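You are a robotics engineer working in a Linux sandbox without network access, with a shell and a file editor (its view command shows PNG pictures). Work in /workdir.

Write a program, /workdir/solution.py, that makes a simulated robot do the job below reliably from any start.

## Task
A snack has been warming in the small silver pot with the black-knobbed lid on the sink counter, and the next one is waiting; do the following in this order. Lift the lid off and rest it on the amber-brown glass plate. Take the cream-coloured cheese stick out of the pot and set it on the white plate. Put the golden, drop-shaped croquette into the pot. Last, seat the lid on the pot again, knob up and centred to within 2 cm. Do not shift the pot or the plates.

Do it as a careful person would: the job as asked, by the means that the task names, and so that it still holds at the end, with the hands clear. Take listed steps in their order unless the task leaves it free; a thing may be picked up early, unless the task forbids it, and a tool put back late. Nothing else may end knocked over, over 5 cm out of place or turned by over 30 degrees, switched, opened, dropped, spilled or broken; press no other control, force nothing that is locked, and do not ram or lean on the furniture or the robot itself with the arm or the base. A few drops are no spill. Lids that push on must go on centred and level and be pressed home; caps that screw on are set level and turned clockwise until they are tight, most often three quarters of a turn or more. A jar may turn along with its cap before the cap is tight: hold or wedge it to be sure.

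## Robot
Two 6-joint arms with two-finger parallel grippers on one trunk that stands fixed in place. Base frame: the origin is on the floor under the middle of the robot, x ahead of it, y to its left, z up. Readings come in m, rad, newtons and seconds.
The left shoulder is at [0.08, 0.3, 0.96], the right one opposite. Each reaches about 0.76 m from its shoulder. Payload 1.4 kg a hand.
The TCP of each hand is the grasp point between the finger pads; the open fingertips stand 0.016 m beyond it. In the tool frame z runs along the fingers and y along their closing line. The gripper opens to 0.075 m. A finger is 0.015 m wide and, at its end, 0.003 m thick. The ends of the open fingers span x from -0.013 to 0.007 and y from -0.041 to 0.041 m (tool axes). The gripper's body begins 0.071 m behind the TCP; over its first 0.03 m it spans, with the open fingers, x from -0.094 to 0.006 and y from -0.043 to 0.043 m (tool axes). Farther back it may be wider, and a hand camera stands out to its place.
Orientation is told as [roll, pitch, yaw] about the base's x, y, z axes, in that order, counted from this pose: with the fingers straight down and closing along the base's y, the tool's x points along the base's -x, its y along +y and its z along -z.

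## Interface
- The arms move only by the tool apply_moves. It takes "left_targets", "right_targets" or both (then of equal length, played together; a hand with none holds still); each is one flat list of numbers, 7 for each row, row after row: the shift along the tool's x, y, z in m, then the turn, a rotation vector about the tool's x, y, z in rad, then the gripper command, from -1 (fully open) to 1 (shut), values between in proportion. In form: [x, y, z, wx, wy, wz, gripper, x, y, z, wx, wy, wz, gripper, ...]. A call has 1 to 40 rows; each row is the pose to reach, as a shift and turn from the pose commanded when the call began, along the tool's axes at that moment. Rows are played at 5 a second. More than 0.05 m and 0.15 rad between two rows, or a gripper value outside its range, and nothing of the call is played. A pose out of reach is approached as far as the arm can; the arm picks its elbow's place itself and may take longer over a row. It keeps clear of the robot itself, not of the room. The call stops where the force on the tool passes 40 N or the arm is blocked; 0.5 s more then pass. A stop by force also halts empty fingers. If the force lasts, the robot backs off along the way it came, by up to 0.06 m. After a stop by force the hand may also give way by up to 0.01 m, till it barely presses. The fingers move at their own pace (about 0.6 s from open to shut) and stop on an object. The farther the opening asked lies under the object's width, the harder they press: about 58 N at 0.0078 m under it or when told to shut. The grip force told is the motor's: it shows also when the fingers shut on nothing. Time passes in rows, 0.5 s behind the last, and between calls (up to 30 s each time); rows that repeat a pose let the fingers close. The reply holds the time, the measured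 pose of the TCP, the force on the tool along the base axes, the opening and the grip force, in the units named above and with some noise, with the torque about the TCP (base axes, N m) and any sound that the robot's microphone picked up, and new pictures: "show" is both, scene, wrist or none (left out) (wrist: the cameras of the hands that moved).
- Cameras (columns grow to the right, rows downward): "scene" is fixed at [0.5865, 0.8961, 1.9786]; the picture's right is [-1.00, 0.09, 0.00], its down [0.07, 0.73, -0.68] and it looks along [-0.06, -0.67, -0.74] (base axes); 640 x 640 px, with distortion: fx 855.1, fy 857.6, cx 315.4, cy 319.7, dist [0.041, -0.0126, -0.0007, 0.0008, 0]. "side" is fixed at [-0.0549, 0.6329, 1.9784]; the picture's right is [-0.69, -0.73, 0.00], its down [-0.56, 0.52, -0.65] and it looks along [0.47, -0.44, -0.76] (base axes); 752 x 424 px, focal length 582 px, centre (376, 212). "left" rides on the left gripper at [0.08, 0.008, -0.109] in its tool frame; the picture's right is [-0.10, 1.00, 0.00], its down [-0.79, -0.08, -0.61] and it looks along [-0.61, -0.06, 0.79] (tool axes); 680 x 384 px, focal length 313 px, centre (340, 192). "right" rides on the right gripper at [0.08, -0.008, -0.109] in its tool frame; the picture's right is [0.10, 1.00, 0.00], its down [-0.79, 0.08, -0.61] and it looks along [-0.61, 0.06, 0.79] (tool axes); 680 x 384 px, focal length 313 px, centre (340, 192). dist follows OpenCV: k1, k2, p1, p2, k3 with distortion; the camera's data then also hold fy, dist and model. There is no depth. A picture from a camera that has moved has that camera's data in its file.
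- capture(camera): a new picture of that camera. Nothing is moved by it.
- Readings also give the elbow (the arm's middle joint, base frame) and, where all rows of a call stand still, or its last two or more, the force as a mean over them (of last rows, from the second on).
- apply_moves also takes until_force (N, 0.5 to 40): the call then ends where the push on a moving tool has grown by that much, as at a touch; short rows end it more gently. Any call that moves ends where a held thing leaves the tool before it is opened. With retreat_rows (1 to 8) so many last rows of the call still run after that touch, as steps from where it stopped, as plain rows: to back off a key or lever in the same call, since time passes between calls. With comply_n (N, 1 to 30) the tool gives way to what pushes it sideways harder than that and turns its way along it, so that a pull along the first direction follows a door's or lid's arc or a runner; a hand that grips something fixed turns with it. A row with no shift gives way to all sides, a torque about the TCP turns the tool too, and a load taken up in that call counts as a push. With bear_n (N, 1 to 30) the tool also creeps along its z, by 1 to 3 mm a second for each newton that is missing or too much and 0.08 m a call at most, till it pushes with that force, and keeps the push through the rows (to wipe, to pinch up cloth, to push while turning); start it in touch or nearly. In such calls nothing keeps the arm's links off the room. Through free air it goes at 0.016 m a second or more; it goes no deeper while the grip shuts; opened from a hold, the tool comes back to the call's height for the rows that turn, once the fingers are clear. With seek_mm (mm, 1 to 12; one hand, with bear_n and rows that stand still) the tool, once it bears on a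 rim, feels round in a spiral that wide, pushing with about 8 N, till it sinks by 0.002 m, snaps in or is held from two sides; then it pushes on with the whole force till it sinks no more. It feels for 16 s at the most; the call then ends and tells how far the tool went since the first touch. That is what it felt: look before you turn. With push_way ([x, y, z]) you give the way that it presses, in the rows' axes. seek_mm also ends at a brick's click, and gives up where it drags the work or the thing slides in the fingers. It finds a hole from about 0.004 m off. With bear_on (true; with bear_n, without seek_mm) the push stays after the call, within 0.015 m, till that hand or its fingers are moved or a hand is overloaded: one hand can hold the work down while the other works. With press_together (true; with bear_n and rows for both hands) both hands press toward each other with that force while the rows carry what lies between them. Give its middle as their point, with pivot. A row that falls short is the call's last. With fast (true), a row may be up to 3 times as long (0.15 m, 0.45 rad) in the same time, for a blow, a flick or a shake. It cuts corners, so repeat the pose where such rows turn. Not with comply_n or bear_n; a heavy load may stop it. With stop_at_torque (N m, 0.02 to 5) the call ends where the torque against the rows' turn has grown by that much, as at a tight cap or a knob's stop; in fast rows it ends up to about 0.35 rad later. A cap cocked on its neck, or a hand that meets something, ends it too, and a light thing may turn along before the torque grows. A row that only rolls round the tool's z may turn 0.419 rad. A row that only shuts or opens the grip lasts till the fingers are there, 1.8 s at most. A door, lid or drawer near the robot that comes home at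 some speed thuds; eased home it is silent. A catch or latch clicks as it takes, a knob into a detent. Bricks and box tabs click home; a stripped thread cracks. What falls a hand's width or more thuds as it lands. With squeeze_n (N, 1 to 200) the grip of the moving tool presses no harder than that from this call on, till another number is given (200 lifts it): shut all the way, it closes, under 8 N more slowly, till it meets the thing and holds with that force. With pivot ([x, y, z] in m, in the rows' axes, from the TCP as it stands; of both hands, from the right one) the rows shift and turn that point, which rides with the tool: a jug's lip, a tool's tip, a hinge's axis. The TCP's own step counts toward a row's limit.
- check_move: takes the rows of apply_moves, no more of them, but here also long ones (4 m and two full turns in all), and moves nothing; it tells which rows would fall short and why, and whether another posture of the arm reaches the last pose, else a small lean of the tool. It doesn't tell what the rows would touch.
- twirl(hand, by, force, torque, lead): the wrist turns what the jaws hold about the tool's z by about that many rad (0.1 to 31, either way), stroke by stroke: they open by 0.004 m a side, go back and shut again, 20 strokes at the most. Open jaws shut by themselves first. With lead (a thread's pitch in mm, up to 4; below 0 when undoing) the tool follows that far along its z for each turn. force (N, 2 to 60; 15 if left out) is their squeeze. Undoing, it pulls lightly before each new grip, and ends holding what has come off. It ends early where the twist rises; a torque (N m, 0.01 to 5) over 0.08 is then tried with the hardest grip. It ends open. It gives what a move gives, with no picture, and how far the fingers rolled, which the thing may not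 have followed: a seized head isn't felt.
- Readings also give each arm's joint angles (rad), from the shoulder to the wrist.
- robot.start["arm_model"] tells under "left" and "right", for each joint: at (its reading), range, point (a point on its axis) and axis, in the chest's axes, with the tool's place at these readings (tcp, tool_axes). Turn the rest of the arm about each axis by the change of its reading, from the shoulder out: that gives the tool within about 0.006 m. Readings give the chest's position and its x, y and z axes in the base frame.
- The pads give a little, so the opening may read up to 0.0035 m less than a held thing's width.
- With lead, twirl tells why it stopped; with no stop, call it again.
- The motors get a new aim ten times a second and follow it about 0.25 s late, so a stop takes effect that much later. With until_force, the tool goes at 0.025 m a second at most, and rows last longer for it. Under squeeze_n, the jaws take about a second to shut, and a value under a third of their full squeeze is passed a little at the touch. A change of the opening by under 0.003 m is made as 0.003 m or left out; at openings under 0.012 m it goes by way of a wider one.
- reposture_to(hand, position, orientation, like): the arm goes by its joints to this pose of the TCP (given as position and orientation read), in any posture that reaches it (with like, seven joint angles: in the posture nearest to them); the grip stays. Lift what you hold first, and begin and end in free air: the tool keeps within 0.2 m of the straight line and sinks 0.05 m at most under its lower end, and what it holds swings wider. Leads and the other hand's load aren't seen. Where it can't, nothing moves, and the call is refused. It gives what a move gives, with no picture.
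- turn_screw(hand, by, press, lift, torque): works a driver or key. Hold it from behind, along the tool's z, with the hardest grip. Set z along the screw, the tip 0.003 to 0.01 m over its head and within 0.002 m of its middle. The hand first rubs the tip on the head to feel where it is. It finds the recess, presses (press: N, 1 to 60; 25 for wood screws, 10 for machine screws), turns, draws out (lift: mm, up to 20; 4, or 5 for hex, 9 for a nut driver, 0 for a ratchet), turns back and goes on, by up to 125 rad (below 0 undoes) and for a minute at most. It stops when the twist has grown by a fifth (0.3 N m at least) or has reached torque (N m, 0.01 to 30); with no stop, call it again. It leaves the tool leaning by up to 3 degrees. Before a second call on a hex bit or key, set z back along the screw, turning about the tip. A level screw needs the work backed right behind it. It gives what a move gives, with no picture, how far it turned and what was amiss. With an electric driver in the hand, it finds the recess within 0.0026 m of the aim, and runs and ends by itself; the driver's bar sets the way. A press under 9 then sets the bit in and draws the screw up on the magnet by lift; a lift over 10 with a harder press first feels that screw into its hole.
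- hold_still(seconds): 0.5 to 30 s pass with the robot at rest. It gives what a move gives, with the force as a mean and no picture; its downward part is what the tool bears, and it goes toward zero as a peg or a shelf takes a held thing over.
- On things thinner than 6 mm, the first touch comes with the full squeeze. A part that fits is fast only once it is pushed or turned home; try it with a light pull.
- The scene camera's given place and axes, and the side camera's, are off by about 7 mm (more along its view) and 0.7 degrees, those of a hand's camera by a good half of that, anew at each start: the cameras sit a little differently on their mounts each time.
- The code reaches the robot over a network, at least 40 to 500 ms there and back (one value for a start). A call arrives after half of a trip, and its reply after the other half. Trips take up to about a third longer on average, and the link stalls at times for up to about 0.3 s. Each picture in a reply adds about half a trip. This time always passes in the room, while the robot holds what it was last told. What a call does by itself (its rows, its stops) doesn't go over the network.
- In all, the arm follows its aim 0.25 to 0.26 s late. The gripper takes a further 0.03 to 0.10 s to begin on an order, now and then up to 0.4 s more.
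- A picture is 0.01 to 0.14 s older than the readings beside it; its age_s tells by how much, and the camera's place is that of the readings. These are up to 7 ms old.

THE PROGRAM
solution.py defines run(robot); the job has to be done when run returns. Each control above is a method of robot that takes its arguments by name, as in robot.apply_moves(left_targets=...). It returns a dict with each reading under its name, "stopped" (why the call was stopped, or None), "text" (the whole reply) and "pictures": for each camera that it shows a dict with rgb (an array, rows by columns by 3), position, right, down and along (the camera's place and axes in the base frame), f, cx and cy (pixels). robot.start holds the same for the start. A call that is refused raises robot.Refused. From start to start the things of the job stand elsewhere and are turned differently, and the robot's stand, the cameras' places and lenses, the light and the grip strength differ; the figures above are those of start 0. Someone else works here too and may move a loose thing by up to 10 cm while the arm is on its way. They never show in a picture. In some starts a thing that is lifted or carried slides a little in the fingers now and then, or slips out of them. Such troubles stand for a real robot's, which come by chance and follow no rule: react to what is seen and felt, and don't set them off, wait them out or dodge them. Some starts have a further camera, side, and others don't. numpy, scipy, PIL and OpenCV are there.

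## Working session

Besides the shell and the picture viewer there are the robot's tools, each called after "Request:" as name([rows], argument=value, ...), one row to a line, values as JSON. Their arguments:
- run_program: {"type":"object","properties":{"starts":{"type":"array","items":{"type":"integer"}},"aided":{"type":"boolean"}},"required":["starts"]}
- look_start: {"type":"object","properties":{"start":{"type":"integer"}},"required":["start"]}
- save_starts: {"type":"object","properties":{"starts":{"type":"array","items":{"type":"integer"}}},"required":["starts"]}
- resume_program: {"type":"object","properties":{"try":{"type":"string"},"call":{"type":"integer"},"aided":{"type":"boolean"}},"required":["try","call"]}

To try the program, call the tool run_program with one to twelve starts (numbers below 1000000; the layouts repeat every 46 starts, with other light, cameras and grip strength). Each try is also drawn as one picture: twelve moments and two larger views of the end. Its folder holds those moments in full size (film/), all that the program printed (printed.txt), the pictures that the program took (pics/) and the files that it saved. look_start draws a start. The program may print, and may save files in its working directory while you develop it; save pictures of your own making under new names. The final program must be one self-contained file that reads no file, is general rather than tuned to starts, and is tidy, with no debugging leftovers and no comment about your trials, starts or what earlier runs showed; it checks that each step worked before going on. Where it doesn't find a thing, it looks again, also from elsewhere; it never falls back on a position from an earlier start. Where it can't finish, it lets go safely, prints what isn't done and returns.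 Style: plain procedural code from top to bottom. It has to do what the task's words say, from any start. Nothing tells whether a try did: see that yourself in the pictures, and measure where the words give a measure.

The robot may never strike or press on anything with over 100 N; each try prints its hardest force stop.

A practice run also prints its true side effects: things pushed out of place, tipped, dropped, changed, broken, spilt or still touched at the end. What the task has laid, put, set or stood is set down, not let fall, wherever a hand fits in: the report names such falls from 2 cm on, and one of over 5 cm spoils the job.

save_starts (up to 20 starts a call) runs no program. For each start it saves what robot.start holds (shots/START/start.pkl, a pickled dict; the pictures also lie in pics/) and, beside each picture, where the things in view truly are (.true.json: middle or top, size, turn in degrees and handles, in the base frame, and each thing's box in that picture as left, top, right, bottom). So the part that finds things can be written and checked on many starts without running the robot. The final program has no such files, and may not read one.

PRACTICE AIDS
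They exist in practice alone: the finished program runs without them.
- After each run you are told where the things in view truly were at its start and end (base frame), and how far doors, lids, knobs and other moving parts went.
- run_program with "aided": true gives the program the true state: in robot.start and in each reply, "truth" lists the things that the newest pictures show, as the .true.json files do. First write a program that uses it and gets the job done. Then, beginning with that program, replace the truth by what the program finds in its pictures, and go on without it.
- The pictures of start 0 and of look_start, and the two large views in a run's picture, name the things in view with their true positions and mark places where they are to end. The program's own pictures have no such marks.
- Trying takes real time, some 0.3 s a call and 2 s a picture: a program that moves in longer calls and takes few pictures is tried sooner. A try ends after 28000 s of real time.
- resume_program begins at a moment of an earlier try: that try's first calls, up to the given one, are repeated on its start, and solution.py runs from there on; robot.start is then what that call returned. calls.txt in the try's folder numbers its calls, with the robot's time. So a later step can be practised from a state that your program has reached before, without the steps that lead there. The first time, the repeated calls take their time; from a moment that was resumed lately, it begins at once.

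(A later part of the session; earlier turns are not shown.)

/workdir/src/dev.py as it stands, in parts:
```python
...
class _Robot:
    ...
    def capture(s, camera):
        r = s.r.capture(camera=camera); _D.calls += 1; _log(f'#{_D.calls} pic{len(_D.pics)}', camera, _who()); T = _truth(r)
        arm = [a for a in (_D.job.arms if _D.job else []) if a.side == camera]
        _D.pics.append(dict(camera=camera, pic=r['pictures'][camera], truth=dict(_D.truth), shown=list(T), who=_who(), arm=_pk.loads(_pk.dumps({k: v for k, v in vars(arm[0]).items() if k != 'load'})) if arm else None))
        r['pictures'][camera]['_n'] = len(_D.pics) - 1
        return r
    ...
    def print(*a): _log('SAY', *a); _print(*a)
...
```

```bash
cd /workdir && cat src/40_arms.py src/50_planning.py
```

```text
# -------------------------------------------------------------------------------------------------- arms

OPEN, GRASP_ROOM, RELEASE_ROOM = 0.075, 0.015, 0.01
# The point of the tool that is brought to the middle of what it grips.
PINCH = np.array([-0.001, 0.0, 0.006])
RESTING_PLACE, RESTING_PITCH = np.array([0.2, 0.0, 0.14]), 0.55
FINGERS_DOWN = np.diag([-1.0, 1.0, -1.0])
SHOULDER_OFFSET, UPPER_ARM, FOREARM, WRIST_LINK, ELBOW_OFFSET = 0.02, 0.264, 0.2523, 0.0738, 0.2401
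WRIST_TO_TCP = np.array([0.0438, 0.0, 0.1666])
LONGEST_SPAN = 0.511
LEAD_LIMITS = (-0.008, -0.008, -0.008), (0.008, 0.008, 0.018)
# The hand truly stands turned against its readings by a small twist about this point of the tool.
TWIST_PIVOT = np.array([0.066, 0.0, -0.11])
# Along a finger: the tool's z, the x of its back and its thickness. Its front lies at x = 6.
FINGER = np.array([(-60, -58, 27), (-35, -40, 18), (-9, -25, 7.7), (8, -13, 4.3), (16.8, -5, 2.7)])


def hand_axes(heading, pitch):
    """Tool axes with the fingers swung forward from straight down by the pitch, closing horizontally."""
    return turn(np.multiply.outer(heading, UP)) @ turn(np.multiply.outer(pitch, [0, -1, 0])) @ FINGERS_DOWN


def twisted(position, axes, twist):
    turned = axes @ turn(twist)
    return position + (axes - turned) @ TWIST_PIVOT, turned


def true_pose(arm):
    return twisted(*arm.reading, arm.twist)


def bearing(arm, point):
    return np.arctan2(point[1] - arm.base[1], point[0] - arm.base[0])


def take_readings(arm, reply):
    arm.reading = (np.array(reply[arm.side + "_position"], float),
                   Rotation.from_euler("xyz", reply[arm.side + "_orientation"]).as_matrix() @ FINGERS_DOWN)
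    arm.gap = reply[arm.side + "_finger_gap"]


def new_arm(start, side):
    arm = Record(side=side, base=np.array([0.06, 0.3 if side == "left" else -0.3, 0.96]), opening=OPEN, load=None,
                 twist=np.zeros(3), twist_doubt=np.diag(np.radians([2.5, 3.5, 3.5]) ** 2), mounts=[], parked=False)
    take_readings(arm, start)
    position, axes = arm.command = arm.goal = arm.reading
    view = new_view(start["pictures"][side])
    arm.lens_origin, arm.lens_axes = (view.origin - position) @ axes, view.axes @ axes
    return arm


def spare_reach(arm, positions, axes):
    """How much farther the arm could stretch in each pose; negative where it cannot take the pose."""
    positions, axes = twisted(positions, axes, -arm.twist)
    wrist = positions - axes @ WRIST_TO_TCP - arm.base
    outward, fingers = unit(wrist * [1, 1, 0]), axes[..., 2]
    pitch = np.arctan2((fingers * outward).sum(-1), -fingers[..., 2])
    ahead = length(wrist[..., :2]) - SHOULDER_OFFSET - WRIST_LINK * np.sin(pitch)
    above = wrist[..., 2] + WRIST_LINK * np.cos(pitch)
    span = np.hypot(ahead, above)
    elbow = np.arccos(np.clip((span ** 2 - UPPER_ARM ** 2 - FOREARM ** 2) / (2 * UPPER_ARM * FOREARM), -1, 1))
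    shoulder = np.arctan2(ahead, above) - np.arctan2(FOREARM * np.sin(elbow), UPPER_ARM + FOREARM * np.cos(elbow))
    wrist_bend = np.pi - pitch - shoulder - elbow - ELBOW_OFFSET
    wrist_swing = (fingers * np.cross(UP, outward)).sum(-1)
    roll = angle_between(-np.cos(pitch)[..., None] * outward - np.sin(pitch)[..., None] * UP, axes[..., 0])
    allowed = (elbow < 2.7) & (shoulder > -1.4) & (abs(wrist_bend) < 1.48) & (abs(wrist_swing) < 0.9) & (roll < 1.98)
    return np.where(allowed, LONGEST_SPAN - span, -1.0)


def leaned_into_reach(arm, positions, axes):
    """The same tool axes, swung outward just as far as each position needs."""
    hinges = np.cross(unit((positions - arm.base) * [1, 1, 0]), UP)
    leaned, pending = axes.copy(), np.arange(len(axes))
    for angle in np.radians(np.arange(0, 60)):
        trial = turn(angle * hinges[pending]) @ axes[pending]
        reached = spare_reach(arm, positions[pending], trial) > 0.003
        leaned[pending[reached]] = trial[reached]
        pending = pending[~reached]
        if not len(pending):
            break
    return leaned


def play(job, arm, positions, axes, **options):
    """Send one row for each pose. Raises RuntimeError if the move is cut short."""
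    for first in range(0, len(positions), 40):
        origin, frame = arm.command
        places, turns = positions[first:first + 40], axes[first:first + 40]
        rows = np.column_stack([(places - origin) @ frame, turn_vector(frame.T @ turns),
                                np.full(len(places), 1 - 2 * arm.opening / OPEN)])
        reply = job.robot.apply_moves(**{arm.side + "_targets": rows.ravel().tolist()}, **options)
        take_readings(arm, reply)
        arm.command = places[-1], turns[-1]
        if reply["stopped"] or "out of reach" in reply["text"]:
            arm.command = arm.goal = arm.reading
            if not reply["stopped"]:  # a stop makes the measured pose the commanded one; here it has to be asked for
                job.robot.reposture_to(hand=arm.side, position=reply[arm.side + "_position"],
                                       orientation=reply[arm.side + "_orientation"],
                                       like=reply[arm.side + "_joint angles"])
            raise RuntimeError(reply["stopped"] or f"a pose was out of the {arm.side} hand's reach")


def follow(job, arm, positions, axes, pace):
    """Move smoothly through true poses, by at most `pace` a row."""
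    positions, axes = twisted(np.array(positions), np.array(axes), -arm.twist)
    arm.goal, arm.parked = (positions[-1], axes[-1]), False
    positions, turns = np.vstack([arm.command[0], positions]), Rotation.from_matrix([arm.command[1], *axes])
    legs = np.maximum(length(np.diff(positions, axis=0)) / pace, (turns[:-1].inv() * turns[1:]).magnitude() / 0.11)
    marks = np.append(0, np.cumsum(legs + 1e-6))
    share = np.linspace(0, 1, int(1.5 * marks[-1]) + 3)[1:]
    stops = np.minimum(share ** 2 * (3 - 2 * share), 1) * marks[-1]
    play(job, arm, np.column_stack([np.interp(stops, marks, values) for values in positions.T]),
         Slerp(marks, turns)(stops).as_matrix())


def settle(job, arm, position, tolerance=0.002):
    """The soft joints stick short of their command: lead it on in small pulses until the hand is at the position."""
    axes = arm.goal[1]
    goal = position - (true_pose(arm)[0] - arm.reading[0])
    arm.goal, lead = (goal, axes), arm.command[0] - goal
    for _ in range(7):
        miss = goal - arm.reading[0]
        last, lead = lead, np.clip(lead + 0.85 * miss, *LEAD_LIMITS)
        if length((lead - last) * [1, 1, 0.8]) < 0.85 * tolerance:
            return
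        play(job, arm, goal + np.outer([1, 1, 0.5], lead), np.array([axes] * 3))


def set_opening(job, arm, opening, rows=3, **options):
    arm.opening = opening
    play(job, arm, np.array([arm.command[0]] * rows), np.array([arm.command[1]] * rows), **options)


# ---------------------------------------------------------------------------------------------- planning

COST_LIMIT = 45.0


def distance_to(thing, points):
    local = (points - thing.centre) @ thing.axes
    height, radius = 1000 * local[..., 2] + 150.5, 1000 * np.hypot(local[..., 0], local[..., 1])
    return thing.distances[np.int32(np.clip(height, 0, 299)), np.int32(np.minimum(radius, 199))]


def distance_to_handles(pot, points):
    beyond = abs(abs((points - pot.centre) @ turn(pot.heading * UP)) - HANDLE_MIDDLE) - HANDLE_HALF_SIZE
    return length(np.maximum(beyond, 0))


def finger_edges(gap, heights):
    """Points on the three long edges of each finger, in the tool's frame."""
    back, thickness = (np.interp(heights, FINGER[:, 0], FINGER[:, column]) for column in (1, 2))
    front, inside = np.full(len(heights), 6), np.full(len(heights), 500 * gap)
    edges = np.vstack([np.column_stack([x, y, heights])
                       for x, y in ((front, inside), (front, inside + thickness), (back, inside))]) / 1000
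    return [edges, edges * [1, -1, 1]]


def hand_spheres(arm, gap):
    """Centres and radii of spheres that stand for the fingers, the hand's front, and the camera on its stalk."""
    camera = arm.lens_origin - 0.006 * arm.lens_axes[2]
    groups = [(np.vstack(finger_edges(gap, np.linspace(-60, 16.8, 14))), 0.0),
              (np.column_stack(combinations([-0.012], [-0.03, 0, 0.03], np.arange(-0.22, -0.07, 0.02))), 0.02),
              (np.linspace(camera * [0, 1, 1], camera, 6), 0.008), (camera[None], 0.018)]
    return np.vstack([centres for centres, _ in groups]), np.concatenate([[r] * len(centres) for centres, r in groups])


def clearance(job, arm, positions, axes, gaps, carried=None, cargo=np.zeros((0, 3))):
    """For each pose, the least distance from the hand and its cargo points to the counter and the things on it."""
    shut, radii = hand_spheres(arm, 0.0)
    spreads = hand_spheres(arm, 1.0)[0] - shut
    points = positions[:, None] + np.vstack([shut, cargo]) @ axes.transpose(0, 2, 1)
    points[:, :len(shut)] += np.reshape(gaps, (-1, 1, 1)) * spreads @ axes.transpose(0, 2, 1)
    points[:, :len(shut), 2] += 0.004 * (shut[:, 2] > -0.01)  # the fingertips may come close to a floor
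    room = points[..., 2] - COUNTER
    for thing in vars(job.things).values():
        if thing.centre is not None and thing is not carried and length(positions - thing.centre).min() < 0.36:
            room = np.minimum(room, distance_to(thing, points))
            if thing is job.things.pot:
                room = np.minimum(room, distance_to_handles(thing, points))
    return (room - np.append(radii, np.zeros(len(cargo)))).min(1)


def cheapest_pose(job, arm, positions, axes, gaps, costs, carried=None, limit=COST_LIMIT):
    """The pose that best combines its own cost, room to spare and an easy stretch; None if none is under the limit."""
    spare = spare_reach(arm, positions, axes)
    possible = (spare > 0) & (positions[:, 2] + axes[:, 2] @ arm.lens_origin > COUNTER + 0.015)
    costs = np.where(possible, costs + (np.maximum(0.016 - spare, 0) / 0.01) ** 2, np.inf)
    gaps, order, best = np.broadcast_to(gaps, len(costs)), np.argsort(costs), None
    for first in range(0, len(order), 200):
        batch = order[first:first + 200]
        batch = batch[costs[batch] < limit]
        if not len(batch):
            break
        room = clearance(job, arm, positions[batch], axes[batch], gaps[batch], carried)
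        totals = np.where(room > 0.002, costs[batch] + (np.maximum(0.012 - room, 0) / 0.004) ** 2, np.inf)
        if totals.min() < limit:
            limit, index = totals.min(), batch[totals.argmin()]
            best = Record(arm=arm, position=positions[index], axes=axes[index], gap=gaps[index], cost=limit)
    return best


def rolled_hands(heading, swerves, pitches, rolls):
    """Tool axes for all combinations of these angles in degrees, with a cost for the awkward ones."""
    swerves, pitches, rolls = np.radians(combinations(swerves, pitches, rolls))
    return hand_axes(heading + swerves, pitches) @ turn(np.outer(rolls, UP)), (swerves / 0.4) ** 2 + (rolls / 0.8) ** 2


def grasp_options(job, arm, thing):
    """For each pitch and each place along the thing, the best grasp that closes about across its axis."""
    axis = thing.axes[:, 2]
    for pitch in range(12, 90, 4):
        axes, costs = rolled_hands(bearing(arm, thing.centre), range(-48, 49, 6), [pitch], range(-100, 101, 5))
        closing = abs(axes[..., 1] @ thing.axes)
        across = closing[:, 2] < 0.5
        axes, costs, closing = axes[across], costs[across], closing[across]
        widths = thing.width * (0.2 + 0.8 * closing.sum(1) if thing.square else 1 + closing[:, 2])
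        by_corners = thing.square * closing[:, :2].min(1)
        costs += ((pitch - 30) / 45) ** 2 + 24 * closing[:, 2] + (by_corners / 0.22) ** 2
        for grip_at, grip_cost in thing.grips.items():
            grasp = cheapest_pose(job, arm, thing.centre + grip_at * axis - axes @ PINCH, axes,
                                  np.minimum(widths + GRASP_ROOM, OPEN),
                                  costs + grip_cost + 60 * abs(grip_at) * length(axis[:2]))
            if grasp:
                yield Record(grip_at=grip_at, **vars(grasp))


def load_of(thing, position, axes, gap):
    """The thing as it lies in the frame of a tool with this pose."""
    return Record(thing=thing, centre=(thing.centre - position) @ axes, axes=axes.T @ thing.axes, gap=gap)


def load_skin(load):
    return load.centre + load.thing.skin @ load.axes.T


def spots_on(target, thing, outward):
    """Where the thing may be set down, relative to the target's centre, and the cost of each spot."""
    if not target.parts:
        return target.spots, target.spot_costs
    ring = target.leeway * level(outward + np.arange(8) * np.pi / 4)
    nearer = np.outer([0.65, 0.8, 0.9], ring[4])
    spots = np.vstack([np.zeros(3), ring / 2, ring, nearer]) if thing.snack else np.zeros((1, 3))
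    return spots, (length(spots) / 0.028) ** 2


def new_stopover(job, thing, taker):
    """Free spots of the counter, among the things that stand on it, from which the taker can lift the thing."""
    others = [other for other in vars(job.things).values() if other is not thing]
    feet = np.vstack([other.centre + 0.5 * other.skin for other in others + [thing]])
    border = cv2.convexHull(np.float32(feet[:, :2]))
    spots = np.column_stack(combinations(np.arange(0.2, 0.8, 0.015), np.arange(-0.3, 0.3, 0.015), [COUNTER]))
    spots = spots[[cv2.pointPolygonTest(border, (x, y), False) >= 0 for x, y, _ in spots]]
    if not len(spots):
        return None
    axes = hand_axes(bearing(taker, spots.T), np.full(len(spots), 1.1))
    cargo = (thing.skin * [1, 1, 0]) @ hand_axes(0.0, 1.1)
    room = clearance(job, taker, spots + 0.07 * UP, axes, OPEN, thing, cargo)
    beside = np.min([length((spots - other.centre)[:, :2]) - other.radius for other in others], 0)
    stretch = np.max([length(spots - arm.base) for arm in job.arms], 0)
    costs = np.where((room > 0.012) & (beside > thing.radius + 0.03), (stretch - stretch.min()) / 0.04, np.inf)
    best = np.argsort(costs)[:20]
    return Record(name="counter", parts=[], lost=False, centre=spots[best[0]], spots=spots[best] - spots[best[0]],
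                  spot_costs=costs[best], floor=[(0, 0)], brim=0.0, falls=[0])


def plan_placing(job, arm, load, target, limit=COST_LIMIT):
    """The best pose of the hand in which its load rests on the target, or hangs as near over it as the hand allows."""
    thing, outward, axis = load.thing, bearing(arm, target.centre), load.axes[:, 2]
    free, costs = rolled_hands(outward, range(-40, 41, 8), range(10, 90, 4), [-80, -40, 0, 40, 80])
    pointing = free @ axis
    squared = unit(np.where(abs(pointing[:, 2:]) > 0.7, pointing * UP, pointing * [1, 1, 0]))
    close = angle_between(pointing, squared) < 0.4
    axes = np.concatenate([free, (turn_onto(pointing, squared) @ free)[close]])
    tilts = np.degrees(angle_between(axes @ axis, UP))
    costs = np.append(costs, costs[close]) + np.interp(tilts, *np.transpose(thing.tilt_costs))
    cheap = np.argsort(costs)[:max(np.sum(costs < limit), 1)]
    distinct = cheap[np.unique(np.round(axes[cheap] / 0.04).reshape(-1, 9), axis=0, return_index=True)[1]]
    axes, costs = axes[distinct], costs[distinct]

    spots, spot_costs = spots_on(target, thing, outward)
    falls = target.falls if thing.snack else [0]
    skins = thing.skin @ load.axes.T @ axes.transpose(0, 2, 1) + spots[:, None, None]
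    floor = np.interp(1000 * np.hypot(skins[..., 0], skins[..., 1]), *np.transpose(target.floor)) / 1000
    heights = (floor - skins[..., 2]).max(-1)
    fall, spot, way = combinations(falls, range(len(spots)), range(len(axes)))
    perched = heights[spot, way] - heights[0, way]
    costs = costs[way] + spot_costs[spot] + (fall / 0.008) ** 2 + perched / 0.001
    positions = target.centre + spots[spot] + np.outer(heights[spot, way] + fall, UP) - (axes @ load.centre)[way]
    cheap = costs < limit
    return cheapest_pose(job, arm, positions[cheap], axes[way[cheap]], load.gap + RELEASE_ROOM, costs[cheap],
                         thing, limit)


def plan_grasp(job, arms, thing, target, limits=(7, 14, COST_LIMIT)):
    """The grasp that serves best both to take the thing and to set it down on the target; None if there is none."""
    options = sorted((grasp for arm in arms for grasp in grasp_options(job, arm, thing)), key=lambda grasp: grasp.cost)
    best = None
    for limit in limits:
        for grasp in options:
            load = load_of(thing, grasp.position, grasp.axes, grasp.gap - GRASP_ROOM)
            placing = grasp.cost < limit and plan_placing(job, grasp.arm, load, target, limit - grasp.cost)
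            if placing:
                best, limit = grasp, grasp.cost + placing.cost
        if best:
            break
    return best


def nearest_arm(job, thing):
    return min(job.arms, key=lambda arm: length(thing.centre - arm.base))


def plan_route(job, thing, target):
    """Which hand takes the thing where: to the target, or to a stopover if only the other hand reaches that well."""
    giver, taker = nearest_arm(job, thing), nearest_arm(job, target)
    grasp = plan_grasp(job, job.arms, thing, target, (7, 14))
    if not grasp and giver is not taker:
        stopover = new_stopover(job, thing, taker)
        if stopover and length(stopover.centre - taker.base) < length(thing.centre - taker.base) - 0.06:
            if plan_grasp(job, [giver], thing, stopover):
                return giver, stopover
    grasp = grasp or plan_grasp(job, job.arms, thing, target, (22, COST_LIMIT))
    return grasp.arm if grasp else giver, target


def way_out(job, thing):
    """The shortest slide that frees the thing from under a plate's rim or a handle of the pot; mostly none."""
    pot, plates = job.things.pot, (job.things.amber, job.things.white)
    beside = [other for other in (pot, *plates) if length((thing.centre - other.centre)[:2]) > other.radius]
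    rising = thing.centre + thing.parts[0].cloud @ thing.axes.T + np.arange(0.008, 0.08, 0.004)[:, None, None] * UP
    distances, headings = combinations(np.arange(0, 0.11, 0.008), np.arange(24) * np.pi / 12)
    for slide in distances[:, None] * level(headings) if len(beside) == 3 else ():
        rooms = [distance_to(other, rising + slide) for other in beside] + [distance_to_handles(pot, rising + slide)]
        if np.min(rooms) > (0.006 if slide.any() else 0.002):
            return slide
    return np.zeros(3)


def ramped(line, heights):
    """Heights along a track, raised so that a ramp and a short level stretch lead up to each of them."""
    return (heights - np.maximum(length((line[:, None] - line)[..., :2]) - 0.03, 0)).max(1)


def travel(job, arm, position, axes):
    """Go to a pose along a straight track, rising over whatever stands in the way. A load is carried low."""
    start, start_axes = twisted(*arm.goal, arm.twist)
    count = int(max(length(position - start) / 0.015, length(turn_vector(start_axes.T @ axes)) / 0.1)) + 2
    line = np.linspace(start, position, count)
    if arm.load:
        low = np.array([start[2], *[line[:, 2].min()] * (count - 2), position[2]])
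        line[:, 2] = np.minimum(line[:, 2], ramped(line, low))
    turns = Slerp([0, 1], Rotation.from_matrix([start_axes, axes]))(np.linspace(0, 1, count)).as_matrix()
    index, lift = combinations(np.arange(count), np.arange(0, 0.2, 0.01))
    raised = line[index] + lift[:, None] * UP
    cargo = (arm.load.thing, load_skin(arm.load)) if arm.load else ()
    room = clearance(job, arm, raised, leaned_into_reach(arm, raised, turns[index]), max(arm.gap, arm.opening), *cargo)
    room = room.reshape(count, -1)
    wanted = np.minimum.reduce([np.full(count, 0.028), room[0, 0] - 0.003 + 0.4 * length(line - start),
                                room[-1, 0] - 0.003 + 0.4 * length(line - position)])
    lifts = ((room < wanted[:, None]) * (lift.reshape(count, -1) + 0.01)).max(1)
    raised = line + ramped(line, lifts)[:, None] * UP
    follow(job, arm, [*raised, position], [*leaned_into_reach(arm, raised, turns), axes], 0.025 if arm.load else 0.04)


def shift_straight(job, arm, position, axes):
    """Go slowly along a straight line, with the fingers swung outward only where the reach demands it."""
    line = np.linspace(twisted(*arm.goal, arm.twist)[0], position, 7)[1:]
    follow(job, arm, line, [*leaned_into_reach(arm, line[:-1], np.array([axes] * 5)), axes], 0.012)


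def reachable_pose(arm, position, axes):
    return position, leaned_into_reach(arm, position[None], axes[None])[0]


def withdraw(job, arm):
    """Draw the fingers back and up, along the line that leaves them the most room."""
    position, axes = true_pose(arm)
    ways = unit(np.outer([0.3, 0.7, 1.5, 4], UP) - axes[:, 2])
    lines = position + np.linspace(0.005, 0.065, 7)[:, None] * ways[:, None]
    rooms = [clearance(job, arm, line, leaned_into_reach(arm, line, np.array([axes] * 7)), arm.gap) for line in lines]
    end = lines[np.minimum(rooms, 0.015).sum(1).argmax(), -1]
    shift_straight(job, arm, *reachable_pose(arm, end + 0.01 * UP, axes))


def viewpoint(job, arm, point, distance, slope, swerve=0.0):
    """A free pose from which the hand's camera sees the point from about this distance and downward slope."""
    distances, slopes = combinations(distance + np.arange(-0.04, 0.6, 0.02), np.radians(np.arange(10, 76, 3)))
    heading = bearing(arm, point) + swerve
    lenses = point - distances[:, None] * (np.outer(np.cos(slopes), level(heading)) - np.outer(np.sin(slopes), UP))
    axes = hand_axes(heading, np.radians(66) - slopes)
    positions = lenses - axes @ arm.lens_origin
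    usable = (spare_reach(arm, positions, axes) > 0.008) & (clearance(job, arm, positions, axes, OPEN) > 0.035)
    if not usable.any():
        raise RuntimeError(f"the {arm.side} hand finds no place to look from")
    best = np.where(usable, ((distances - distance) / 0.1) ** 2 + ((slopes - slope) / 0.2) ** 2, np.inf).argmin()
    return positions[best], axes[best]


def raise_over_counter(job, arm):
    """Bring the hand up close to the body, clear of the counter's edge, and then to its resting place."""
    position = arm.reading[0]
    heading = bearing(arm, position)
    risen = arm.base + min(length((position - arm.base)[:2]), 0.3) * level(heading) + 0.09 * UP
    if position[2] < risen[2]:
        follow(job, arm, *zip(reachable_pose(arm, risen, hand_axes(heading, 0.3))), 0.04)
    follow(job, arm, [arm.base + RESTING_PLACE], [hand_axes(0.0, RESTING_PITCH)], 0.04)
    arm.parked = True


def park(job, arm):
    if not arm.parked:
        travel(job, arm, arm.base + RESTING_PLACE, hand_axes(0.0, RESTING_PITCH))
        arm.parked = True
```

```bash
cd /workdir && cat src/60_looking.py src/dev.py; sed -n 1,103p src/20_shapes.py
```

```text
# ----------------------------------------------------------------------------------------------- looking

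def take_picture(job, camera):
    return new_view(job.robot.capture(camera=camera)["pictures"][camera])


def mount_error(arm, view):
    """Where the open fingertips appear against where they should: the camera sits off by the opposite."""
    if arm.gap > OPEN - 0.001 and sum(found.score > 0.7 for found in arm.mounts) < 3:
        tips = [part(cloud, 70, "black", DARKER, (-11.5, 99)) for cloud in finger_edges(0.076, [16.8, 8, -9, -20])]
        arm.mounts.append(find(view, tips, np.zeros(3), (0.012, 0.012), [np.eye(3)], np.full(3, 0.002)))
    best = max([0.55] + [found.score for found in arm.mounts])
    return np.median([found.centre for found in arm.mounts if found.score > best - 0.1] or [np.zeros(3)], axis=0)


def hand_view(job, arm):
    """A new picture of the hand's camera, placed where that truly is, with the fingers left out."""
    view = take_picture(job, arm.side)
    axes = view.axes.T @ arm.lens_axes
    arm.reading = view.origin - axes @ arm.lens_origin, axes
    view.origin, view.axes = arm.lens_origin, arm.lens_axes
    view.origin = arm.lens_origin - mount_error(arm, view)
    fingers = finger_edges(arm.gap, np.array([17, -9])) + finger_edges(arm.gap, np.array([-9, -60]))
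    body = np.column_stack(combinations([0.006, -0.094], [-0.065, 0.065], [-0.059, -0.1]))
    view = without(view, silhouette(view, fingers + [body]))
    position, axes = true_pose(arm)
    view.origin, view.axes = position + axes @ view.origin, view.axes @ axes.T
    return view


def learn_twist(arm, view, found, height, earlier):
    """Refine the hand's twist by a sighting of a level thing of known height, and correct that sighting.

    An earlier sighting of the same thing from another distance has to lie on the same line.
    """
    position, axes = true_pose(arm)
    pivot = position + axes @ TWIST_PIVOT
    found.sway = np.cross(axes.T, found.centre - pivot).T
    aside = unit(np.cross(UP, found.centre - pivot))
    clues = [(found.sway[2], height - found.centre[2], 0.012 * length(found.centre - pivot)),
             (np.cross(axes.T, UP) @ aside, -found.axes[:, 2] @ aside, 0.015)]
    if earlier:
        clues.append((aside @ (found.sway - earlier.sway), aside @ (earlier.centre - found.centre), 0.002))
    change, doubt = np.zeros(3), arm.twist_doubt + np.radians(0.15) ** 2 * np.eye(3)
    for slope, miss, noise in clues:
        variance = slope @ doubt @ slope + noise ** 2
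        if (miss - slope @ change) ** 2 < 9 * variance:
            gain = doubt @ slope / variance
            change, doubt = change + gain * (miss - slope @ change), doubt - np.outer(gain, gain) * variance
    arm.twist, arm.twist_doubt, correction = arm.twist + change, doubt, turn(axes @ change)
    found.centre, found.axes = pivot + correction @ (found.centre - pivot), np.eye(3)
    view.origin, view.axes = pivot + correction @ (view.origin - pivot), view.axes @ correction.T


def note_handles(view, pot, centre):
    """Add this view's evidence on how the pot is turned: its handles are darker than what is beside them."""
    headings = np.linspace(0, np.pi, 45, endpoint=False)
    bars = np.vstack([HANDLE * [x, y, 1] for x in (1, -1) for y in (1, -1)])
    pixels = project(view, centre + bars @ turn(np.outer(-headings, UP)))
    radius = 0.009 * view.focal[0] / length(centre - view.origin)
    light = view.image[..., 0].copy()
    ridges = cv2.morphologyEx(light, cv2.MORPH_BLACKHAT, np.ones((2 * int(radius) + 1,) * 2, np.uint8))
    pot.handle_votes = pot.handle_votes + np.minimum(sample(ridges * view.free, pixels), 0.7).mean(1)
    pot.heading = headings[pot.handle_votes.argmax()]


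def past_pot_wall(view, pot):
    """The view without the pot's near wall, which hides part of what is inside."""
    wall = silhouette(view, [pot.centre + revolve([(69, 0), (70, 75)])])
    return without(view, wall & (1 - silhouette(view, [pot.centre + revolve([(66, 76), (70, 100)])])), 1)


def in_pot(job, point):
    pot = job.things.pot
    return pot.centre is not None and length((point - pot.centre)[:2]) < 0.062 and point[2] < pot.centre[2] + pot.brim


def under_lid(job, target):
    return length((job.things.lid.centre - target.centre)[:2]) < 0.09


def seek(job, view, thing, near, spread, ways):
    """The best fit of the thing around a place, allowing for what the pot hides of a snack, and the lid of the pot."""
    lid, pot = job.things.lid, job.things.pot
    if thing.snack and in_pot(job, near):
        view = past_pot_wall(view, pot)
    if thing is pot and under_lid(job, pot):
        view = without(view, silhouette(view, [lid.centre + lid.parts[0].cloud @ lid.axes.T]))
    return find(view, thing.parts, near, spread, ways, thing.slack)


def remeasure(job, view, thing):
    """Correct the thing's pose if the view shows it close to where it is expected. Returns whether it does."""
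    found = seek(job, view, thing, thing.centre, (0.025, 0.012), [thing.axes])
    if found.score < GOOD or length(found.centre - thing.centre) > 0.016:
        return False
    thing.centre, thing.axes = found.centre, found.axes if thing.grips else thing.axes
    return True


def seek_widely(job, view, thing, near, radius, depth):
    """The best fit within a radius, in all the ways in which the thing may have come to rest."""
    things, fits = job.things, []
    for ways in [thing.upright] + thing.fallen * thing.handled:
        height = COUNTER + 0.005 - (thing.skin @ ways[0][2]).min() if thing.handled else thing.height
        fits.append(find(view, thing.parts, np.append(near[:2], height), (radius, depth), ways, thing.slack))
    if things.lid.handled and length(near[:2] - things.pot.centre[:2]) < radius + 0.05:
        if thing is things.lid:
            on_rim = things.pot.centre + things.pot.brim * UP
            fits.append(seek(job, view, thing, on_rim, (0.07, depth), thing.upright + thing.fallen[0]))
        if thing is things.stick:
            for ways, height in ((thing.upright, 0.0415), (thing.fallen[0], 0.02), (stances(45, 30), 0.04)):
                fits.append(seek(job, view, thing, things.pot.centre + height * UP, (0.04, 0.01), ways))
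    return best_of(fits)


def note(job, view, thing, found):
    """Take a fit as the thing's pose. Until the lid is lifted, it also tells where the pot and the stick are."""
    thing.centre, thing.axes, thing.lost = found.centre, found.axes, False
    things = job.things
    if thing is things.lid and not thing.handled:
        for hidden in (things.pot, things.stick):
            hidden.centre, hidden.lost = found.centre + (hidden.height - thing.height) * UP, False
    if thing is things.pot or thing is things.lid and not thing.handled:
        note_handles(view, things.pot, things.pot.centre)


def lookouts(job):
    """Pictures of the counter: first from the fixed cameras, then from each hand in several directions."""
    for arm in job.arms:
        park(job, arm)
    yield [take_picture(job, camera) for camera in ("scene", "side") if camera in job.robot.start["pictures"]], 0.015
    for heading in (-0.45, 0.45, 0.0, 1.1):
        for arm in job.arms:
            if not arm.load:
                point = arm.base * [1, 1, 0] + 0.52 * level(heading * np.sign(arm.base[1])) + COUNTER * UP
                arm.opening = OPEN
                travel(job, arm, *viewpoint(job, arm, point, 0.42, 0.7))
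                view = hand_view(job, arm)
                park(job, arm)
                yield [view], 0.05


def locate(job, things):
    """Find out roughly where those of the things are whose place isn't known."""
    sought = [thing for thing in things if thing.lost]
    scores = {thing.name: LIKELY for thing in sought}
    for views, depth in lookouts(job) if sought else ():
        for thing in sought:
            for view in views:
                near, radius = (thing.centre, 0.3) if thing.handled else ((0.45, 0.0), 0.8)
                found = seek_widely(job, view, thing, near, radius, depth)
                found.score *= 0.6 ** sum(length((found.centre - spot)[:2]) < 0.04 for spot in thing.missed_at)
                if found.score > scores[thing.name] and length(found.centre - nearest_arm(job, found).base) < 0.85:
                    scores[thing.name] = found.score
                    note(job, view, thing, found)
        sought = [thing for thing in sought if scores[thing.name] < SURE]
        if not sought:
            return
    for thing in sought:
        if thing.lost:
            thing.missed_at.clear()
            raise RuntimeError(f"the {thing.name} is nowhere to be seen")


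def sight(job, arm, thing, ways):
    """Measure the thing with the hand's camera: where it is expected, else farther around. Returns the view and fit."""
    view = hand_view(job, arm)
    depth = 0.02 if thing.grips else 0.05
    found = seek(job, view, thing, thing.centre, (0.05, depth), ways)
    if found.score < SURE:
        other = seek_widely(job, view, thing, thing.centre, 0.14, depth)
        found = other if other.score > found.score + 0.05 else found
    # A snack may be half hidden or out of shape, so a weaker fit will do if it lies where the snack is expected.
    as_expected = thing.snack and length(found.centre - thing.centre) < 0.02
    if found.score < (LIKELY if as_expected else GOOD):
        thing.lost = True
        thing.missed_at.append(thing.centre)
        raise RuntimeError(f"the {thing.name} is not where it was expected")
    return view, found


def inspect(job, arm, thing):
    """Bring the hand's camera close to a resting thing and measure it; a plate or the pot from far and from near."""
    arm.opening, earlier = OPEN, None
    swerve = (0, 0.45, -0.45)[len(thing.missed_at) % 3]
    distances = [0.27] if thing.grips else [0.4, 0.22]
    for _ in range(4):
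        expected = thing.centre
        slope = 0.85 if swerve or thing.snack and in_pot(job, expected) else 0.62
        travel(job, arm, *viewpoint(job, arm, expected + thing.skin[:, 2].mean() * UP, distances[0], slope, swerve))
        view, found = sight(job, arm, thing, [thing.axes] if thing.handled else thing.upright)
        if not thing.grips:
            learn_twist(arm, view, found, thing.height, earlier)
        if thing.handled:
            found.centre[2] = max(found.centre[2], COUNTER - (thing.skin @ found.axes[2]).min())
        else:
            found.centre[2] = thing.height
        note(job, view, thing, found)
        earlier = found
        if length((thing.centre - expected)[:2]) < 0.05 or len(distances) > 1:
            distances.pop(0)
        if not distances:
            break
    return view


def still_view(job, arm, camera, offset):
    """A picture of a fixed camera or the idle hand's, shifted by the offset, without the working hand and its load."""
    idle = next((other for other in job.arms if other.side == camera), None)
    view = hand_view(job, idle) if idle else take_picture(job, camera)
    view.origin = view.origin + offset
    position, axes = true_pose(arm)
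    clouds = [hand_spheres(arm, OPEN)[0]] + ([load_skin(arm.load)] if arm.load else [])
    return without(view, silhouette(view, [position + cloud @ axes.T for cloud in clouds]))


def camera_offsets(job, arm, target):
    """For each other camera that sees the target, the shift that makes it agree with the working hand's."""
    sightings = {camera: seek(job, still_view(job, arm, camera, 0), target, target.centre, (0.05, 0.04), target.upright)
                 for camera in job.robot.start["pictures"] if camera != arm.side}
    return {camera: target.centre - found.centre for camera, found in sightings.items() if found.score > SURE}


def shows_gold(view, pot):
    opening = silhouette(view, [pot.centre + revolve([(60, 75)])]) * view.free > 0
    return opening.any() and colour_match(view.image[opening], "shaded gold").mean() > 0.005


def croquette_in_pot(job, arm):
    """The croquette is too dim inside the pot for its outline to be traced, but its colour shows."""
    pot = job.things.pot
    return shows_gold(inspect(job, arm, pot), pot) or any(
        shows_gold(still_view(job, arm, *camera), pot) for camera in camera_offsets(job, arm, pot).items())




# ================= development wrapper (never in the final file)
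import pickle as _pk, traceback as _tb, sys as _sys, time as _time
np.set_printoptions(linewidth=220, precision=4, suppress=True)
_D = Record(lines=[], pics=[], finds=[], truth={}, job=None, calls=0)
def _log(*a): _D.lines.append(' '.join(str(x) for x in a))
def _who():
    f = _sys._getframe(2); n = []
    while f and f.f_code.co_name != 'run':
        if f.f_code.co_name[0] not in '_<' and f.f_code.co_name not in ('play', 'follow', 'wrapped', 'hand_view'): n.append(f.f_code.co_name)
        f = f.f_back
    return '/'.join(n[::-1][-3:])
def _truth(r):
    T = {}
    for t in r.get('truth') or []:
        n = t['name']
        if n == 'lid': continue
        if n == 'side plate': n = 'amber' if max(t['size']) > 0.17 else 'white'
        T[{'small pot': 'pot', 'small pot lid': 'lid', 'curd cheese stick': 'stick', 'chicken croquette': 'croquette'}.get(n, n)] = t
    for n, t in T.items():
        o = _D.truth.get(n)
        if n in ('pot', 'lid', 'stick', 'croquette', 'amber', 'white') and (o is None or length(np.subtract(o['centre'], t['centre'])) > 0.0009 or abs(o['tilt'] - t['tilt']) > 0):
            _log('      TRUE', n, t['centre'], 'tilt', t['tilt'], 'yaw', t['yaw'], t.get('handles', ''))
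    _D.truth.update(T); return T
class _Robot:
    def __init__(s, r): s.r = r; s.start = dict(r.start); s.Refused = r.Refused; _truth(r.start); s.start.pop('truth', None)
    def capture(s, camera):
        r = s.r.capture(camera=camera); _D.calls += 1; _log(f'#{_D.calls} pic{len(_D.pics)}', camera, _who()); T = _truth(r)
        arm = [a for a in (_D.job.arms if _D.job else []) if a.side == camera]
        _D.pics.append(dict(camera=camera, pic=r['pictures'][camera], truth=dict(_D.truth), shown=list(T), who=_who(), arm=_pk.loads(_pk.dumps({k: v for k, v in vars(arm[0]).items() if k != 'load'})) if arm else None))
        r['pictures'][camera]['_n'] = len(_D.pics) - 1
        return r
    def apply_moves(s, **k):
        r = s.r.apply_moves(**k); _D.calls += 1; _D.last = r; _truth(r)
        if r['stopped'] or 'out of reach' in r['text'] or 'sound' in r['text'] or 'heard' in r['text']:
            _log('   !!', r['stopped'], [l for l in r['text'].split('\n') if not l.startswith(('left_', 'right_', 'chest', 'time_s')) and 'joints allow' not in l])
        return r
    def __getattr__(s, n): return getattr(s.r, n)
_play, _find, _run, _new_view, _plan_grasp, _learn = play, find, run, new_view, plan_grasp, learn_twist
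def new_view(p):
    v = _new_view(p); v.n = p.get('_n', -1); return v
def play(job, arm, positions, axes, **o):
    _D.job = job
    try: _play(job, arm, positions, axes, **o)
    finally:
        r = _D.last; p, R = true_pose(arm)
        _log(f"#{_D.calls} t={r['time_s']:.0f}", arm.side[0], _who(), len(positions), 'at', p, 'pitch %.0f' % np.degrees(np.arccos(-R[2, 2])), 'miss', (1000 * (arm.reading[0] - arm.goal[0])).round(1),
             'lead', (1000 * (arm.command[0] - arm.goal[0])).round(1), 'F', r[arm.side + '_ft_force'], 'gap', arm.gap, r[arm.side + '_gripper_force'])
def find(view, parts, near, spread, axes, lean):
    if _time.process_time() > 240: raise SystemError('CPU guard')
    t = _time.process_time(); f = _find(view, parts, near, spread, axes, lean); f.axis = f.axes[:, 2]
    n = [k for k, th in vars(_D.job.things).items() if any(p is parts[0] for p in th.parts)] or ['fingers' if parts[0].colour == 'black' else 'other']; n = n[0]; e = ''
    if n in _D.truth:
        e = 'err', (1000 * (f.centre + {'lid': .0175, 'pot': .0375, 'croquette': .01, 'stick': 0}.get(n, -.0105) * f.axis - _D.truth[n]['centre'])).round(1)
    _log(f'    find{len(_D.finds)} pic{view.n}', _D.pics[view.n]['camera'], n, '%.2f/-' % f.score, f.centre, 'axis', np.round(f.axis, 2), *(['yaw %.0f' % ((np.degrees(np.arctan2(f.axes[1, 0], f.axes[0, 0])) + 45) % 90 - 45)] if n == 'stick' else []), 'r%.2f' % spread[0], *e, '%.1fs' % (_time.process_time() - t))
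    _D.finds.append(dict(pic=view.n, name=n, origin=view.origin, cam_axes=view.axes, free=np.packbits(view.free > .5), near=near.copy(), spread=spread, axes=axes, lean=lean, found=_pk.loads(_pk.dumps(f)), pot=None if _D.job.things.pot.centre is None else _D.job.things.pot.centre.copy(), who=_who()))
    return f
def plan_grasp(job, arms, thing, target, *a):
    t = _time.process_time(); g = _plan_grasp(job, arms, thing, target, *a)
    if not g: return _log('    plan', thing.name, '->', target.name, 'NONE', a, '%.1fs' % (_time.process_time() - t))
    _log('    plan', thing.name, '->', target.name, g.arm.side, 'cost %.1f pitch %.0f grip %.3f' % (g.cost, np.degrees(np.arccos(-g.axes[2, 2])), g.grip_at), 'handles %.0f' % np.degrees(job.things.pot.heading), '%.1fs' % (_time.process_time() - t)); return g
def learn_twist(arm, *a):
    _learn(arm, *a); _log('    twist', arm.side, np.degrees(arm.twist).round(1))
_gold = shows_gold
def shows_gold(view, pot):
    o = silhouette(view, [pot.centre + revolve([(60, 75)])]) * view.free > 0; _log('    gold share %.3f' % colour_match(view.image[o], 'shaded gold').mean()); return _gold(view, pot)
def run(robot):
    global print
    _print = print
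    def print(*a): _log('SAY', *a); _print(*a)
    try: _run(_Robot(robot)); _log('END cpu %.0f' % _time.process_time(), 't', _D.last['time_s'])
    except Exception: _log(_tb.format_exc()); _print(_tb.format_exc()[-400:])
    finally:
        open('log.txt', 'w').write('\n'.join(_D.lines) + '\n')
        for p in _D.pics: p['pic'] = dict(p['pic'], rgb=cv2.imencode('.png', p['pic']['rgb'])[1])
        _pk.dump(dict(pics=_D.pics, finds=_D.finds), open('log.pkl', 'wb'))
# ------------------------------------------------------------------------------------------------ things

COUNTER = 0.92

# Pictures are read as (log brightness, log red/green, log green/blue), each against the picture's own grey.
CHANNELS = np.float32([(1 / 3, 1, 0), (1 / 3, -1, 1), (1 / 3, 0, -1)])
COLOURS = {
    "black": ((-9, -0.25, -0.25), (-0.45, 0.25, 0.25)),
    "silver": ((-0.9, -0.2, -0.2), (9, 0.2, 0.24)),
    "white": ((-0.25, -0.1, -0.02), (9, 0.16, 0.26)),
    "amber": ((-9, 0.16, 0.1), (0.4, 0.9, 1.0)),
    "gold": ((-0.9, 0.06, 0.42), (9, 0.45, 1.1)),
    "shaded gold": ((-9, 0.03, 0.36), (9, 0.45, 1.1)),
    "cream": ((-0.8, -0.1, 0.15), (9, 0.11, 0.45)),
    "shaded cream": ((-9, -0.12, 0.06), (9, 0.11, 0.37)),
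}
# How the inside of an outline differs from the outside.
ANY_EDGE, DARKER, YELLOWER, REDDER = (0, 0, 0), (-1, 0, 0), (0.2, -0.3, 1), (0, 1, 1)

HANDLE = np.array([(70, 27, 60), (84, 27, 63), (97, 26, 65), (103, 18, 66), (104, 6, 66)]) / 1000
HANDLE_MIDDLE, HANDLE_HALF_SIZE = np.array([(84, 0, 63), (24, 32, 8)]) / 1000


def part(cloud, samples, colour=None, contrast=ANY_EDGE, band=(-999, 999), facing=None):
    """A convex piece of a thing. Its outline counts within the band of heights, that of a face while it is on top."""
    return Record(cloud=cloud, samples=samples, colour=colour, contrast=contrast, band=np.array(band) / 1000,
                  facing=facing)


def distance_table(section):
    """Signed distance to a solid of revolution, by millimetres of height (from -150) and radius."""
    solid = np.zeros((300, 200), np.uint8)
    cv2.fillPoly(solid, [np.int32(np.round(section) + [0, 150])], 1)
    outside, inside = (cv2.distanceTransform(mask, cv2.DIST_L2, 5) for mask in (1 - solid, solid))
    return (outside - inside) / 1000


def new_thing(name, height, parts, section, slack, upright=(0,), fallen=(), snack=False, grips=None, **details):
    """A thing's shape and what is known of it so far.

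    Height is that of its origin until it is handled; slack is how far a fit may turn it about its axes. Grips are the
    places along its axis where it may be taken, each with a cost; tilt_costs rate how it is set down, by degrees of
    tilt. What receives a thing has a floor and a brim, the leeway to its sides and the falls that are allowed into it.
    """
    return Record(name=name, height=height, parts=parts, distances=distance_table(section), skin=revolve(section, 12),
                  radius=max(section)[0] / 1000, slack=np.array(slack), upright=stances(*upright),
                  fallen=[stances(*way) for way in fallen], snack=snack, grips=grips, **details,
                  centre=None, axes=np.eye(3), lost=True, handled=False, unchecked=False, missed_at=[], taken_by=None)


def new_lid():
    dome = [(73, 2), (73, 4), (55, 10), (35, 13), (10, 16.5)]
    stem = [(7.5, 16.5), (7.5, 29)]
    knob = [(10, 29), (16, 33), (15.5, 39), (14, 41)]
    parts = [part(revolve(dome), 70, "silver"), part(revolve(knob), 30, "black", DARKER),
             part(revolve(stem), 12, None, DARKER, (0, 26))]
    return new_thing("lid", COUNTER + 0.0845, parts, [(0, -6), (64, -6), (64, 2)] + dome + stem + knob + [(0, 41)],
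                     (0.1, 0.1, 0.001), fallen=[(17, 45), (35, 30)],
                     grips={0.036: 0}, width=0.032, square=False, squeeze=40, tilt_costs=[(0, 0), (4, 4), (10, 99)],
                     seatings=0)


def new_pot():
    wall = [(64, 0), (69.5, 7.5), (69.5, 70)]
    parts = [part(revolve(wall), 80, band=(-1, 69)), part(revolve([(66.5, 75)]), 70, None, DARKER)]
    return new_thing("pot", COUNTER, parts, [(0, 0)] + wall + [(70, 75), (66, 75), (65, 4), (0, 4)],
                     (0.07, 0.07, 0.001), floor=[(60, 4), (61, 67)], brim=0.075, leeway=0.032,
                     falls=[0, 0.005, 0.01, 0.015, 0.022, 0.032], heading=0.0, handle_votes=0.0)


def new_stick():
    corners = np.column_stack(combinations(*[(-1, 1)] * 3))
    bar = np.vstack([corners * size for size in ((16, 13.5, 37.5), (13.5, 16, 37.5))]) / 1000
    faces = [part(bar[bar @ side == (bar @ side).max()], 28, "cream", facing=side)
             for side in (*np.eye(3), *-np.eye(3))]
    return new_thing("cheese stick", COUNTER + 0.0415, [part(bar, 70, "shaded cream"), *faces],
                     [(0, -37.5), (16, -37.5), (16, -12), (16, 12), (16, 37.5), (0, 37.5)], (0.03, 0.03, 0.25),
                     upright=(0, 22.5, 90), fallen=[(90, 15, 180)], snack=True,
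                     grips={0.018: 0, 0.024: 1.5, 0.031: 7, 0: 0.5, -0.018: 1}, width=0.032, square=True, squeeze=2.5,
                     tilt_costs=[(0, 0), (6, 3), (12, 99), (75, 99), (84, 4), (90, 2), (96, 4), (105, 99)])


def new_croquette():
    drop = [(11, -18), (19.5, -12), (22, -4), (20.5, 6), (3, 37)]
    return new_thing("croquette", COUNTER + 0.018, [part(revolve(drop), 50, "gold", YELLOWER)],
                     [(0, -18)] + drop + [(0, 37)], (0.05, 0.05, 0.001), fallen=[(119, 30)], snack=True,
                     grips={0.001: 0, 0.004: 1.5}, width=0.044, square=False, squeeze=2,
                     tilt_costs=[(0, 0), (20, 1), (90, 2), (180, 6)])


def new_plate(name, radius, height, rim):
    floor = [(0, -15), (0.55 * radius, -15), (radius, 0)]
    return new_thing(name, height, [rim], floor + [(radius + 2, 0), (0.6 * radius, -22), (0, -22)], (0.07, 0.07, 0.001),
                     floor=floor, brim=0.0, leeway=0.04, falls=[0, 0.004])


def new_things():
    return Record(
        lid=new_lid(), pot=new_pot(), stick=new_stick(), croquette=new_croquette(),
        amber=new_plate("amber plate", 90, COUNTER + 0.022, part(revolve([(52, -21), (90.5, 0)]), 70, "amber", REDDER)),
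        white=new_plate("white plate", 78, COUNTER + 0.025, part(revolve([(79, 0)]), 70, "white")))
```

```bash
cd /workdir && ls runs/023_start45; cat runs/023_start45/printed.txt | cut -c1-200; sed -n 30,75p runs/023_start45/calls.txt | cut -c1-160
```

```text
calls.txt
film
film.png
pics
printed.txt
solution.py
The cheese stick has to be taken once more to get to its place.
Setback: the cheese stick is no longer held properly.
Setback: the cheese stick is not where it was expected.
Setback: no way to set the cheese stick down as it is held.
Setback: no way to set the cheese stick down as it is held.
Setback: stopped in row 5 (left hand): the held thing left the tool; the commanded pose is now the measured one.
The lid has to be taken once more to get to its place.
Done.
30 57.1 s apply_moves
31 58.5 s apply_moves
32 59.9 s apply_moves
33 61.2 s apply_moves
34 62.7 s apply_moves
35 65.1 s apply_moves
36 68.0 s apply_moves
37 70.3 s apply_moves
38 70.5 s capture
39 74.2 s apply_moves
40 74.5 s capture
41 77.2 s apply_moves
42 77.5 s capture
43 79.3 s apply_moves
44 79.6 s capture
45 83.3 s apply_moves
46 83.6 s capture
47 86.7 s apply_moves
48 88.1 s apply_moves
49 89.5 s apply_moves
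50 90.9 s apply_moves
51 92.3 s apply_moves
52 96.5 s apply_moves
53 98.7 s apply_moves
54 103.0 s apply_moves
55 103.2 s capture
56 105.0 s apply_moves
57 106.6 s apply_moves
58 108.0 s apply_moves
59 109.5 s apply_moves
60 111.3 s apply_moves
61 114.8 s apply_moves
62 117.2 s apply_moves
63 117.5 s capture
64 128.6 s apply_moves
65 128.9 s capture
66 146.9 s apply_moves
67 150.5 s apply_moves
68 150.8 s capture
69 153.1 s apply_moves
70 153.4 s capture
71 154.2 s capture
72 154.8 s capture
73 155.6 s capture
74 159.0 s apply_moves
75 159.3 s capture
```

```bash
cd /workdir && cat > solution.py <<'EOF'
def show(r):
    for k in ('time_s','right_position','right_orientation','right_finger_gap','right_ft_force','right_gripper_force','stopped'):
        if k in r: print(k, r[k], end='; ')
    print()
    for t in r.get('truth') or []:
        if t['name'] in ('small pot','curd cheese stick'): print('  ', t['name'], t['centre'], t['tilt'], t['yaw'])
def run(robot):
    show(robot.start)
    show(robot.capture(camera='right'))
    show(robot.capture(camera='scene'))
EOF
```

```text
(no output)
```

Request:
resume_program(try="023_start45", call=53, aided=true)

```text
start 45: the program ran to its end; ended at 100 s after 2 calls; force stops 0; side effects: cheese stick is still touched; picture: runs/025_start45/film.png
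truly, at the start (base frame, m): small pot lid middle [0.63, -0.042, 1.022], turned -91.0 degrees; side plate middle [0.59, -0.27, 0.932], turned -98.0 degrees; curd cheese stick middle [0.63, -0.018, 0.961], turned -91.0 degrees; side plate middle [0.828, 0.182, 0.934], turned 92.0 degrees; chicken croquette middle [0.556, 0.133, 0.948], turned -2.0 degrees; small pot middle [0.63, -0.038, 0.958], turned -1.0 degrees; steel beaker middle [0.667, -0.214, 0.604], turned -91.0 degrees; enamel pot middle [0.667, -0.219, 0.56], turned -86.0 degrees; drinking glass middle [0.834, -0.365, 0.97], turned -91.0 degrees
truly, at the end (base frame, m): small pot lid middle [0.592, -0.268, 0.955], turned -110.0 degrees; side plate middle [0.591, -0.269, 0.932], turned -99.0 degrees; curd cheese stick middle [0.625, -0.016, 0.974], turned -84.0 degrees; side plate middle [0.828, 0.182, 0.934], turned 92.0 degrees; chicken croquette middle [0.556, 0.133, 0.948], turned -2.0 degrees; small pot middle [0.63, -0.038, 0.958], turned -1.0 degrees; drinking glass middle [0.836, -0.249, 0.97], turned -91.0 degrees; cutlery holder middle [0.991, 0.0, 1.002], turned -91.0 degrees; flat lid middle [0.741, 0.005, 0.652], turned -91.0 degrees; spoon middle [0.991, -0.019, 1.011], turned -2.0 degrees; glass tray middle [0.855, -0.307, 0.93], turned -91.0 degrees; spoon middle [1.005, 0.018, 1.013], turned 15.0 degrees; drinking glass middle [0.9, -0.308, 0.97], turned -91.0 degrees; fork middle [1.024, -0.017, 1.016], turned -1.0 degrees; drinking glass middle [0.834, -0.365, 0.97], turned -91.0 degrees; sponge middle [1.004, 0.17, 0.943]
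time_s 98.7; right_position [0.6171, -0.0123, 1.0221]; right_orientation [0.122, -0.951, 0.021]; right_finger_gap 0.0255; right_ft_force [-5.1, -2.9, -3.0]; right_gripper_force 6.9; stopped None; 
   curd cheese stick [0.625, -0.016, 0.974] 2 -84.0
   small pot [0.63, -0.038, 0.958] 0 -1.0
stopped None; 
   curd cheese stick [0.625, -0.016, 0.974] 2 -84.0
   small pot [0.63, -0.038, 0.958] 0 -1.0
stopped None; 
   curd cheese stick [0.625, -0.016, 0.974] 2 -84.0
   small pot [0.63, -0.038, 0.958] 0 -1.0
```

Request:
resume_program(try="023_start45", call=54, aided=true)

```text
start 45: the program ran to its end; ended at 104 s after 2 calls; force stops 0; side effects: small pot was pushed out of place; cheese stick is still touched; picture: runs/026_start45/film.png
truly, at the start (base frame, m): small pot lid middle [0.63, -0.042, 1.022], turned -91.0 degrees; side plate middle [0.59, -0.27, 0.932], turned -98.0 degrees; curd cheese stick middle [0.63, -0.018, 0.961], turned -91.0 degrees; side plate middle [0.828, 0.182, 0.934], turned 92.0 degrees; chicken croquette middle [0.556, 0.133, 0.948], turned -2.0 degrees; small pot middle [0.63, -0.038, 0.958], turned -1.0 degrees; steel beaker middle [0.667, -0.214, 0.604], turned -91.0 degrees; enamel pot middle [0.667, -0.219, 0.56], turned -86.0 degrees; drinking glass middle [0.834, -0.365, 0.97], turned -91.0 degrees
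truly, at the end (base frame, m): small pot lid middle [0.592, -0.268, 0.955], turned -110.0 degrees; side plate middle [0.591, -0.269, 0.932], turned -99.0 degrees; curd cheese stick middle [0.581, 0.047, 0.97], turned -72.0 degrees; side plate middle [0.828, 0.182, 0.934], turned 92.0 degrees; chicken croquette middle [0.556, 0.133, 0.948], turned -2.0 degrees; small pot middle [0.602, 0.008, 0.958], turned 7.0 degrees; flat lid middle [0.741, 0.005, 0.652], turned -91.0 degrees; drinking glass middle [0.836, -0.249, 0.97], turned -91.0 degrees; cutlery holder middle [0.991, 0.0, 1.002], turned -91.0 degrees; spoon middle [0.991, -0.019, 1.011], turned -2.0 degrees; spoon middle [1.005, 0.018, 1.013], turned 15.0 degrees
time_s 103.0; right_position [0.5601, 0.0515, 1.0184]; right_orientation [0.057, -0.969, 0.293]; right_finger_gap 0.0253; right_ft_force [2.1, 0.1, 0.6]; right_gripper_force 3.8; stopped None; 
   curd cheese stick [0.582, 0.047, 0.97] 17 -72.0
   small pot [0.603, 0.007, 0.958] 0 7.0
stopped None; 
   curd cheese stick [0.582, 0.047, 0.97] 17 -72.0
   small pot [0.603, 0.007, 0.958] 0 7.0
stopped None; 
   curd cheese stick [0.581, 0.047, 0.97] 17 -72.0
   small pot [0.602, 0.008, 0.958] 0 7.0
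```

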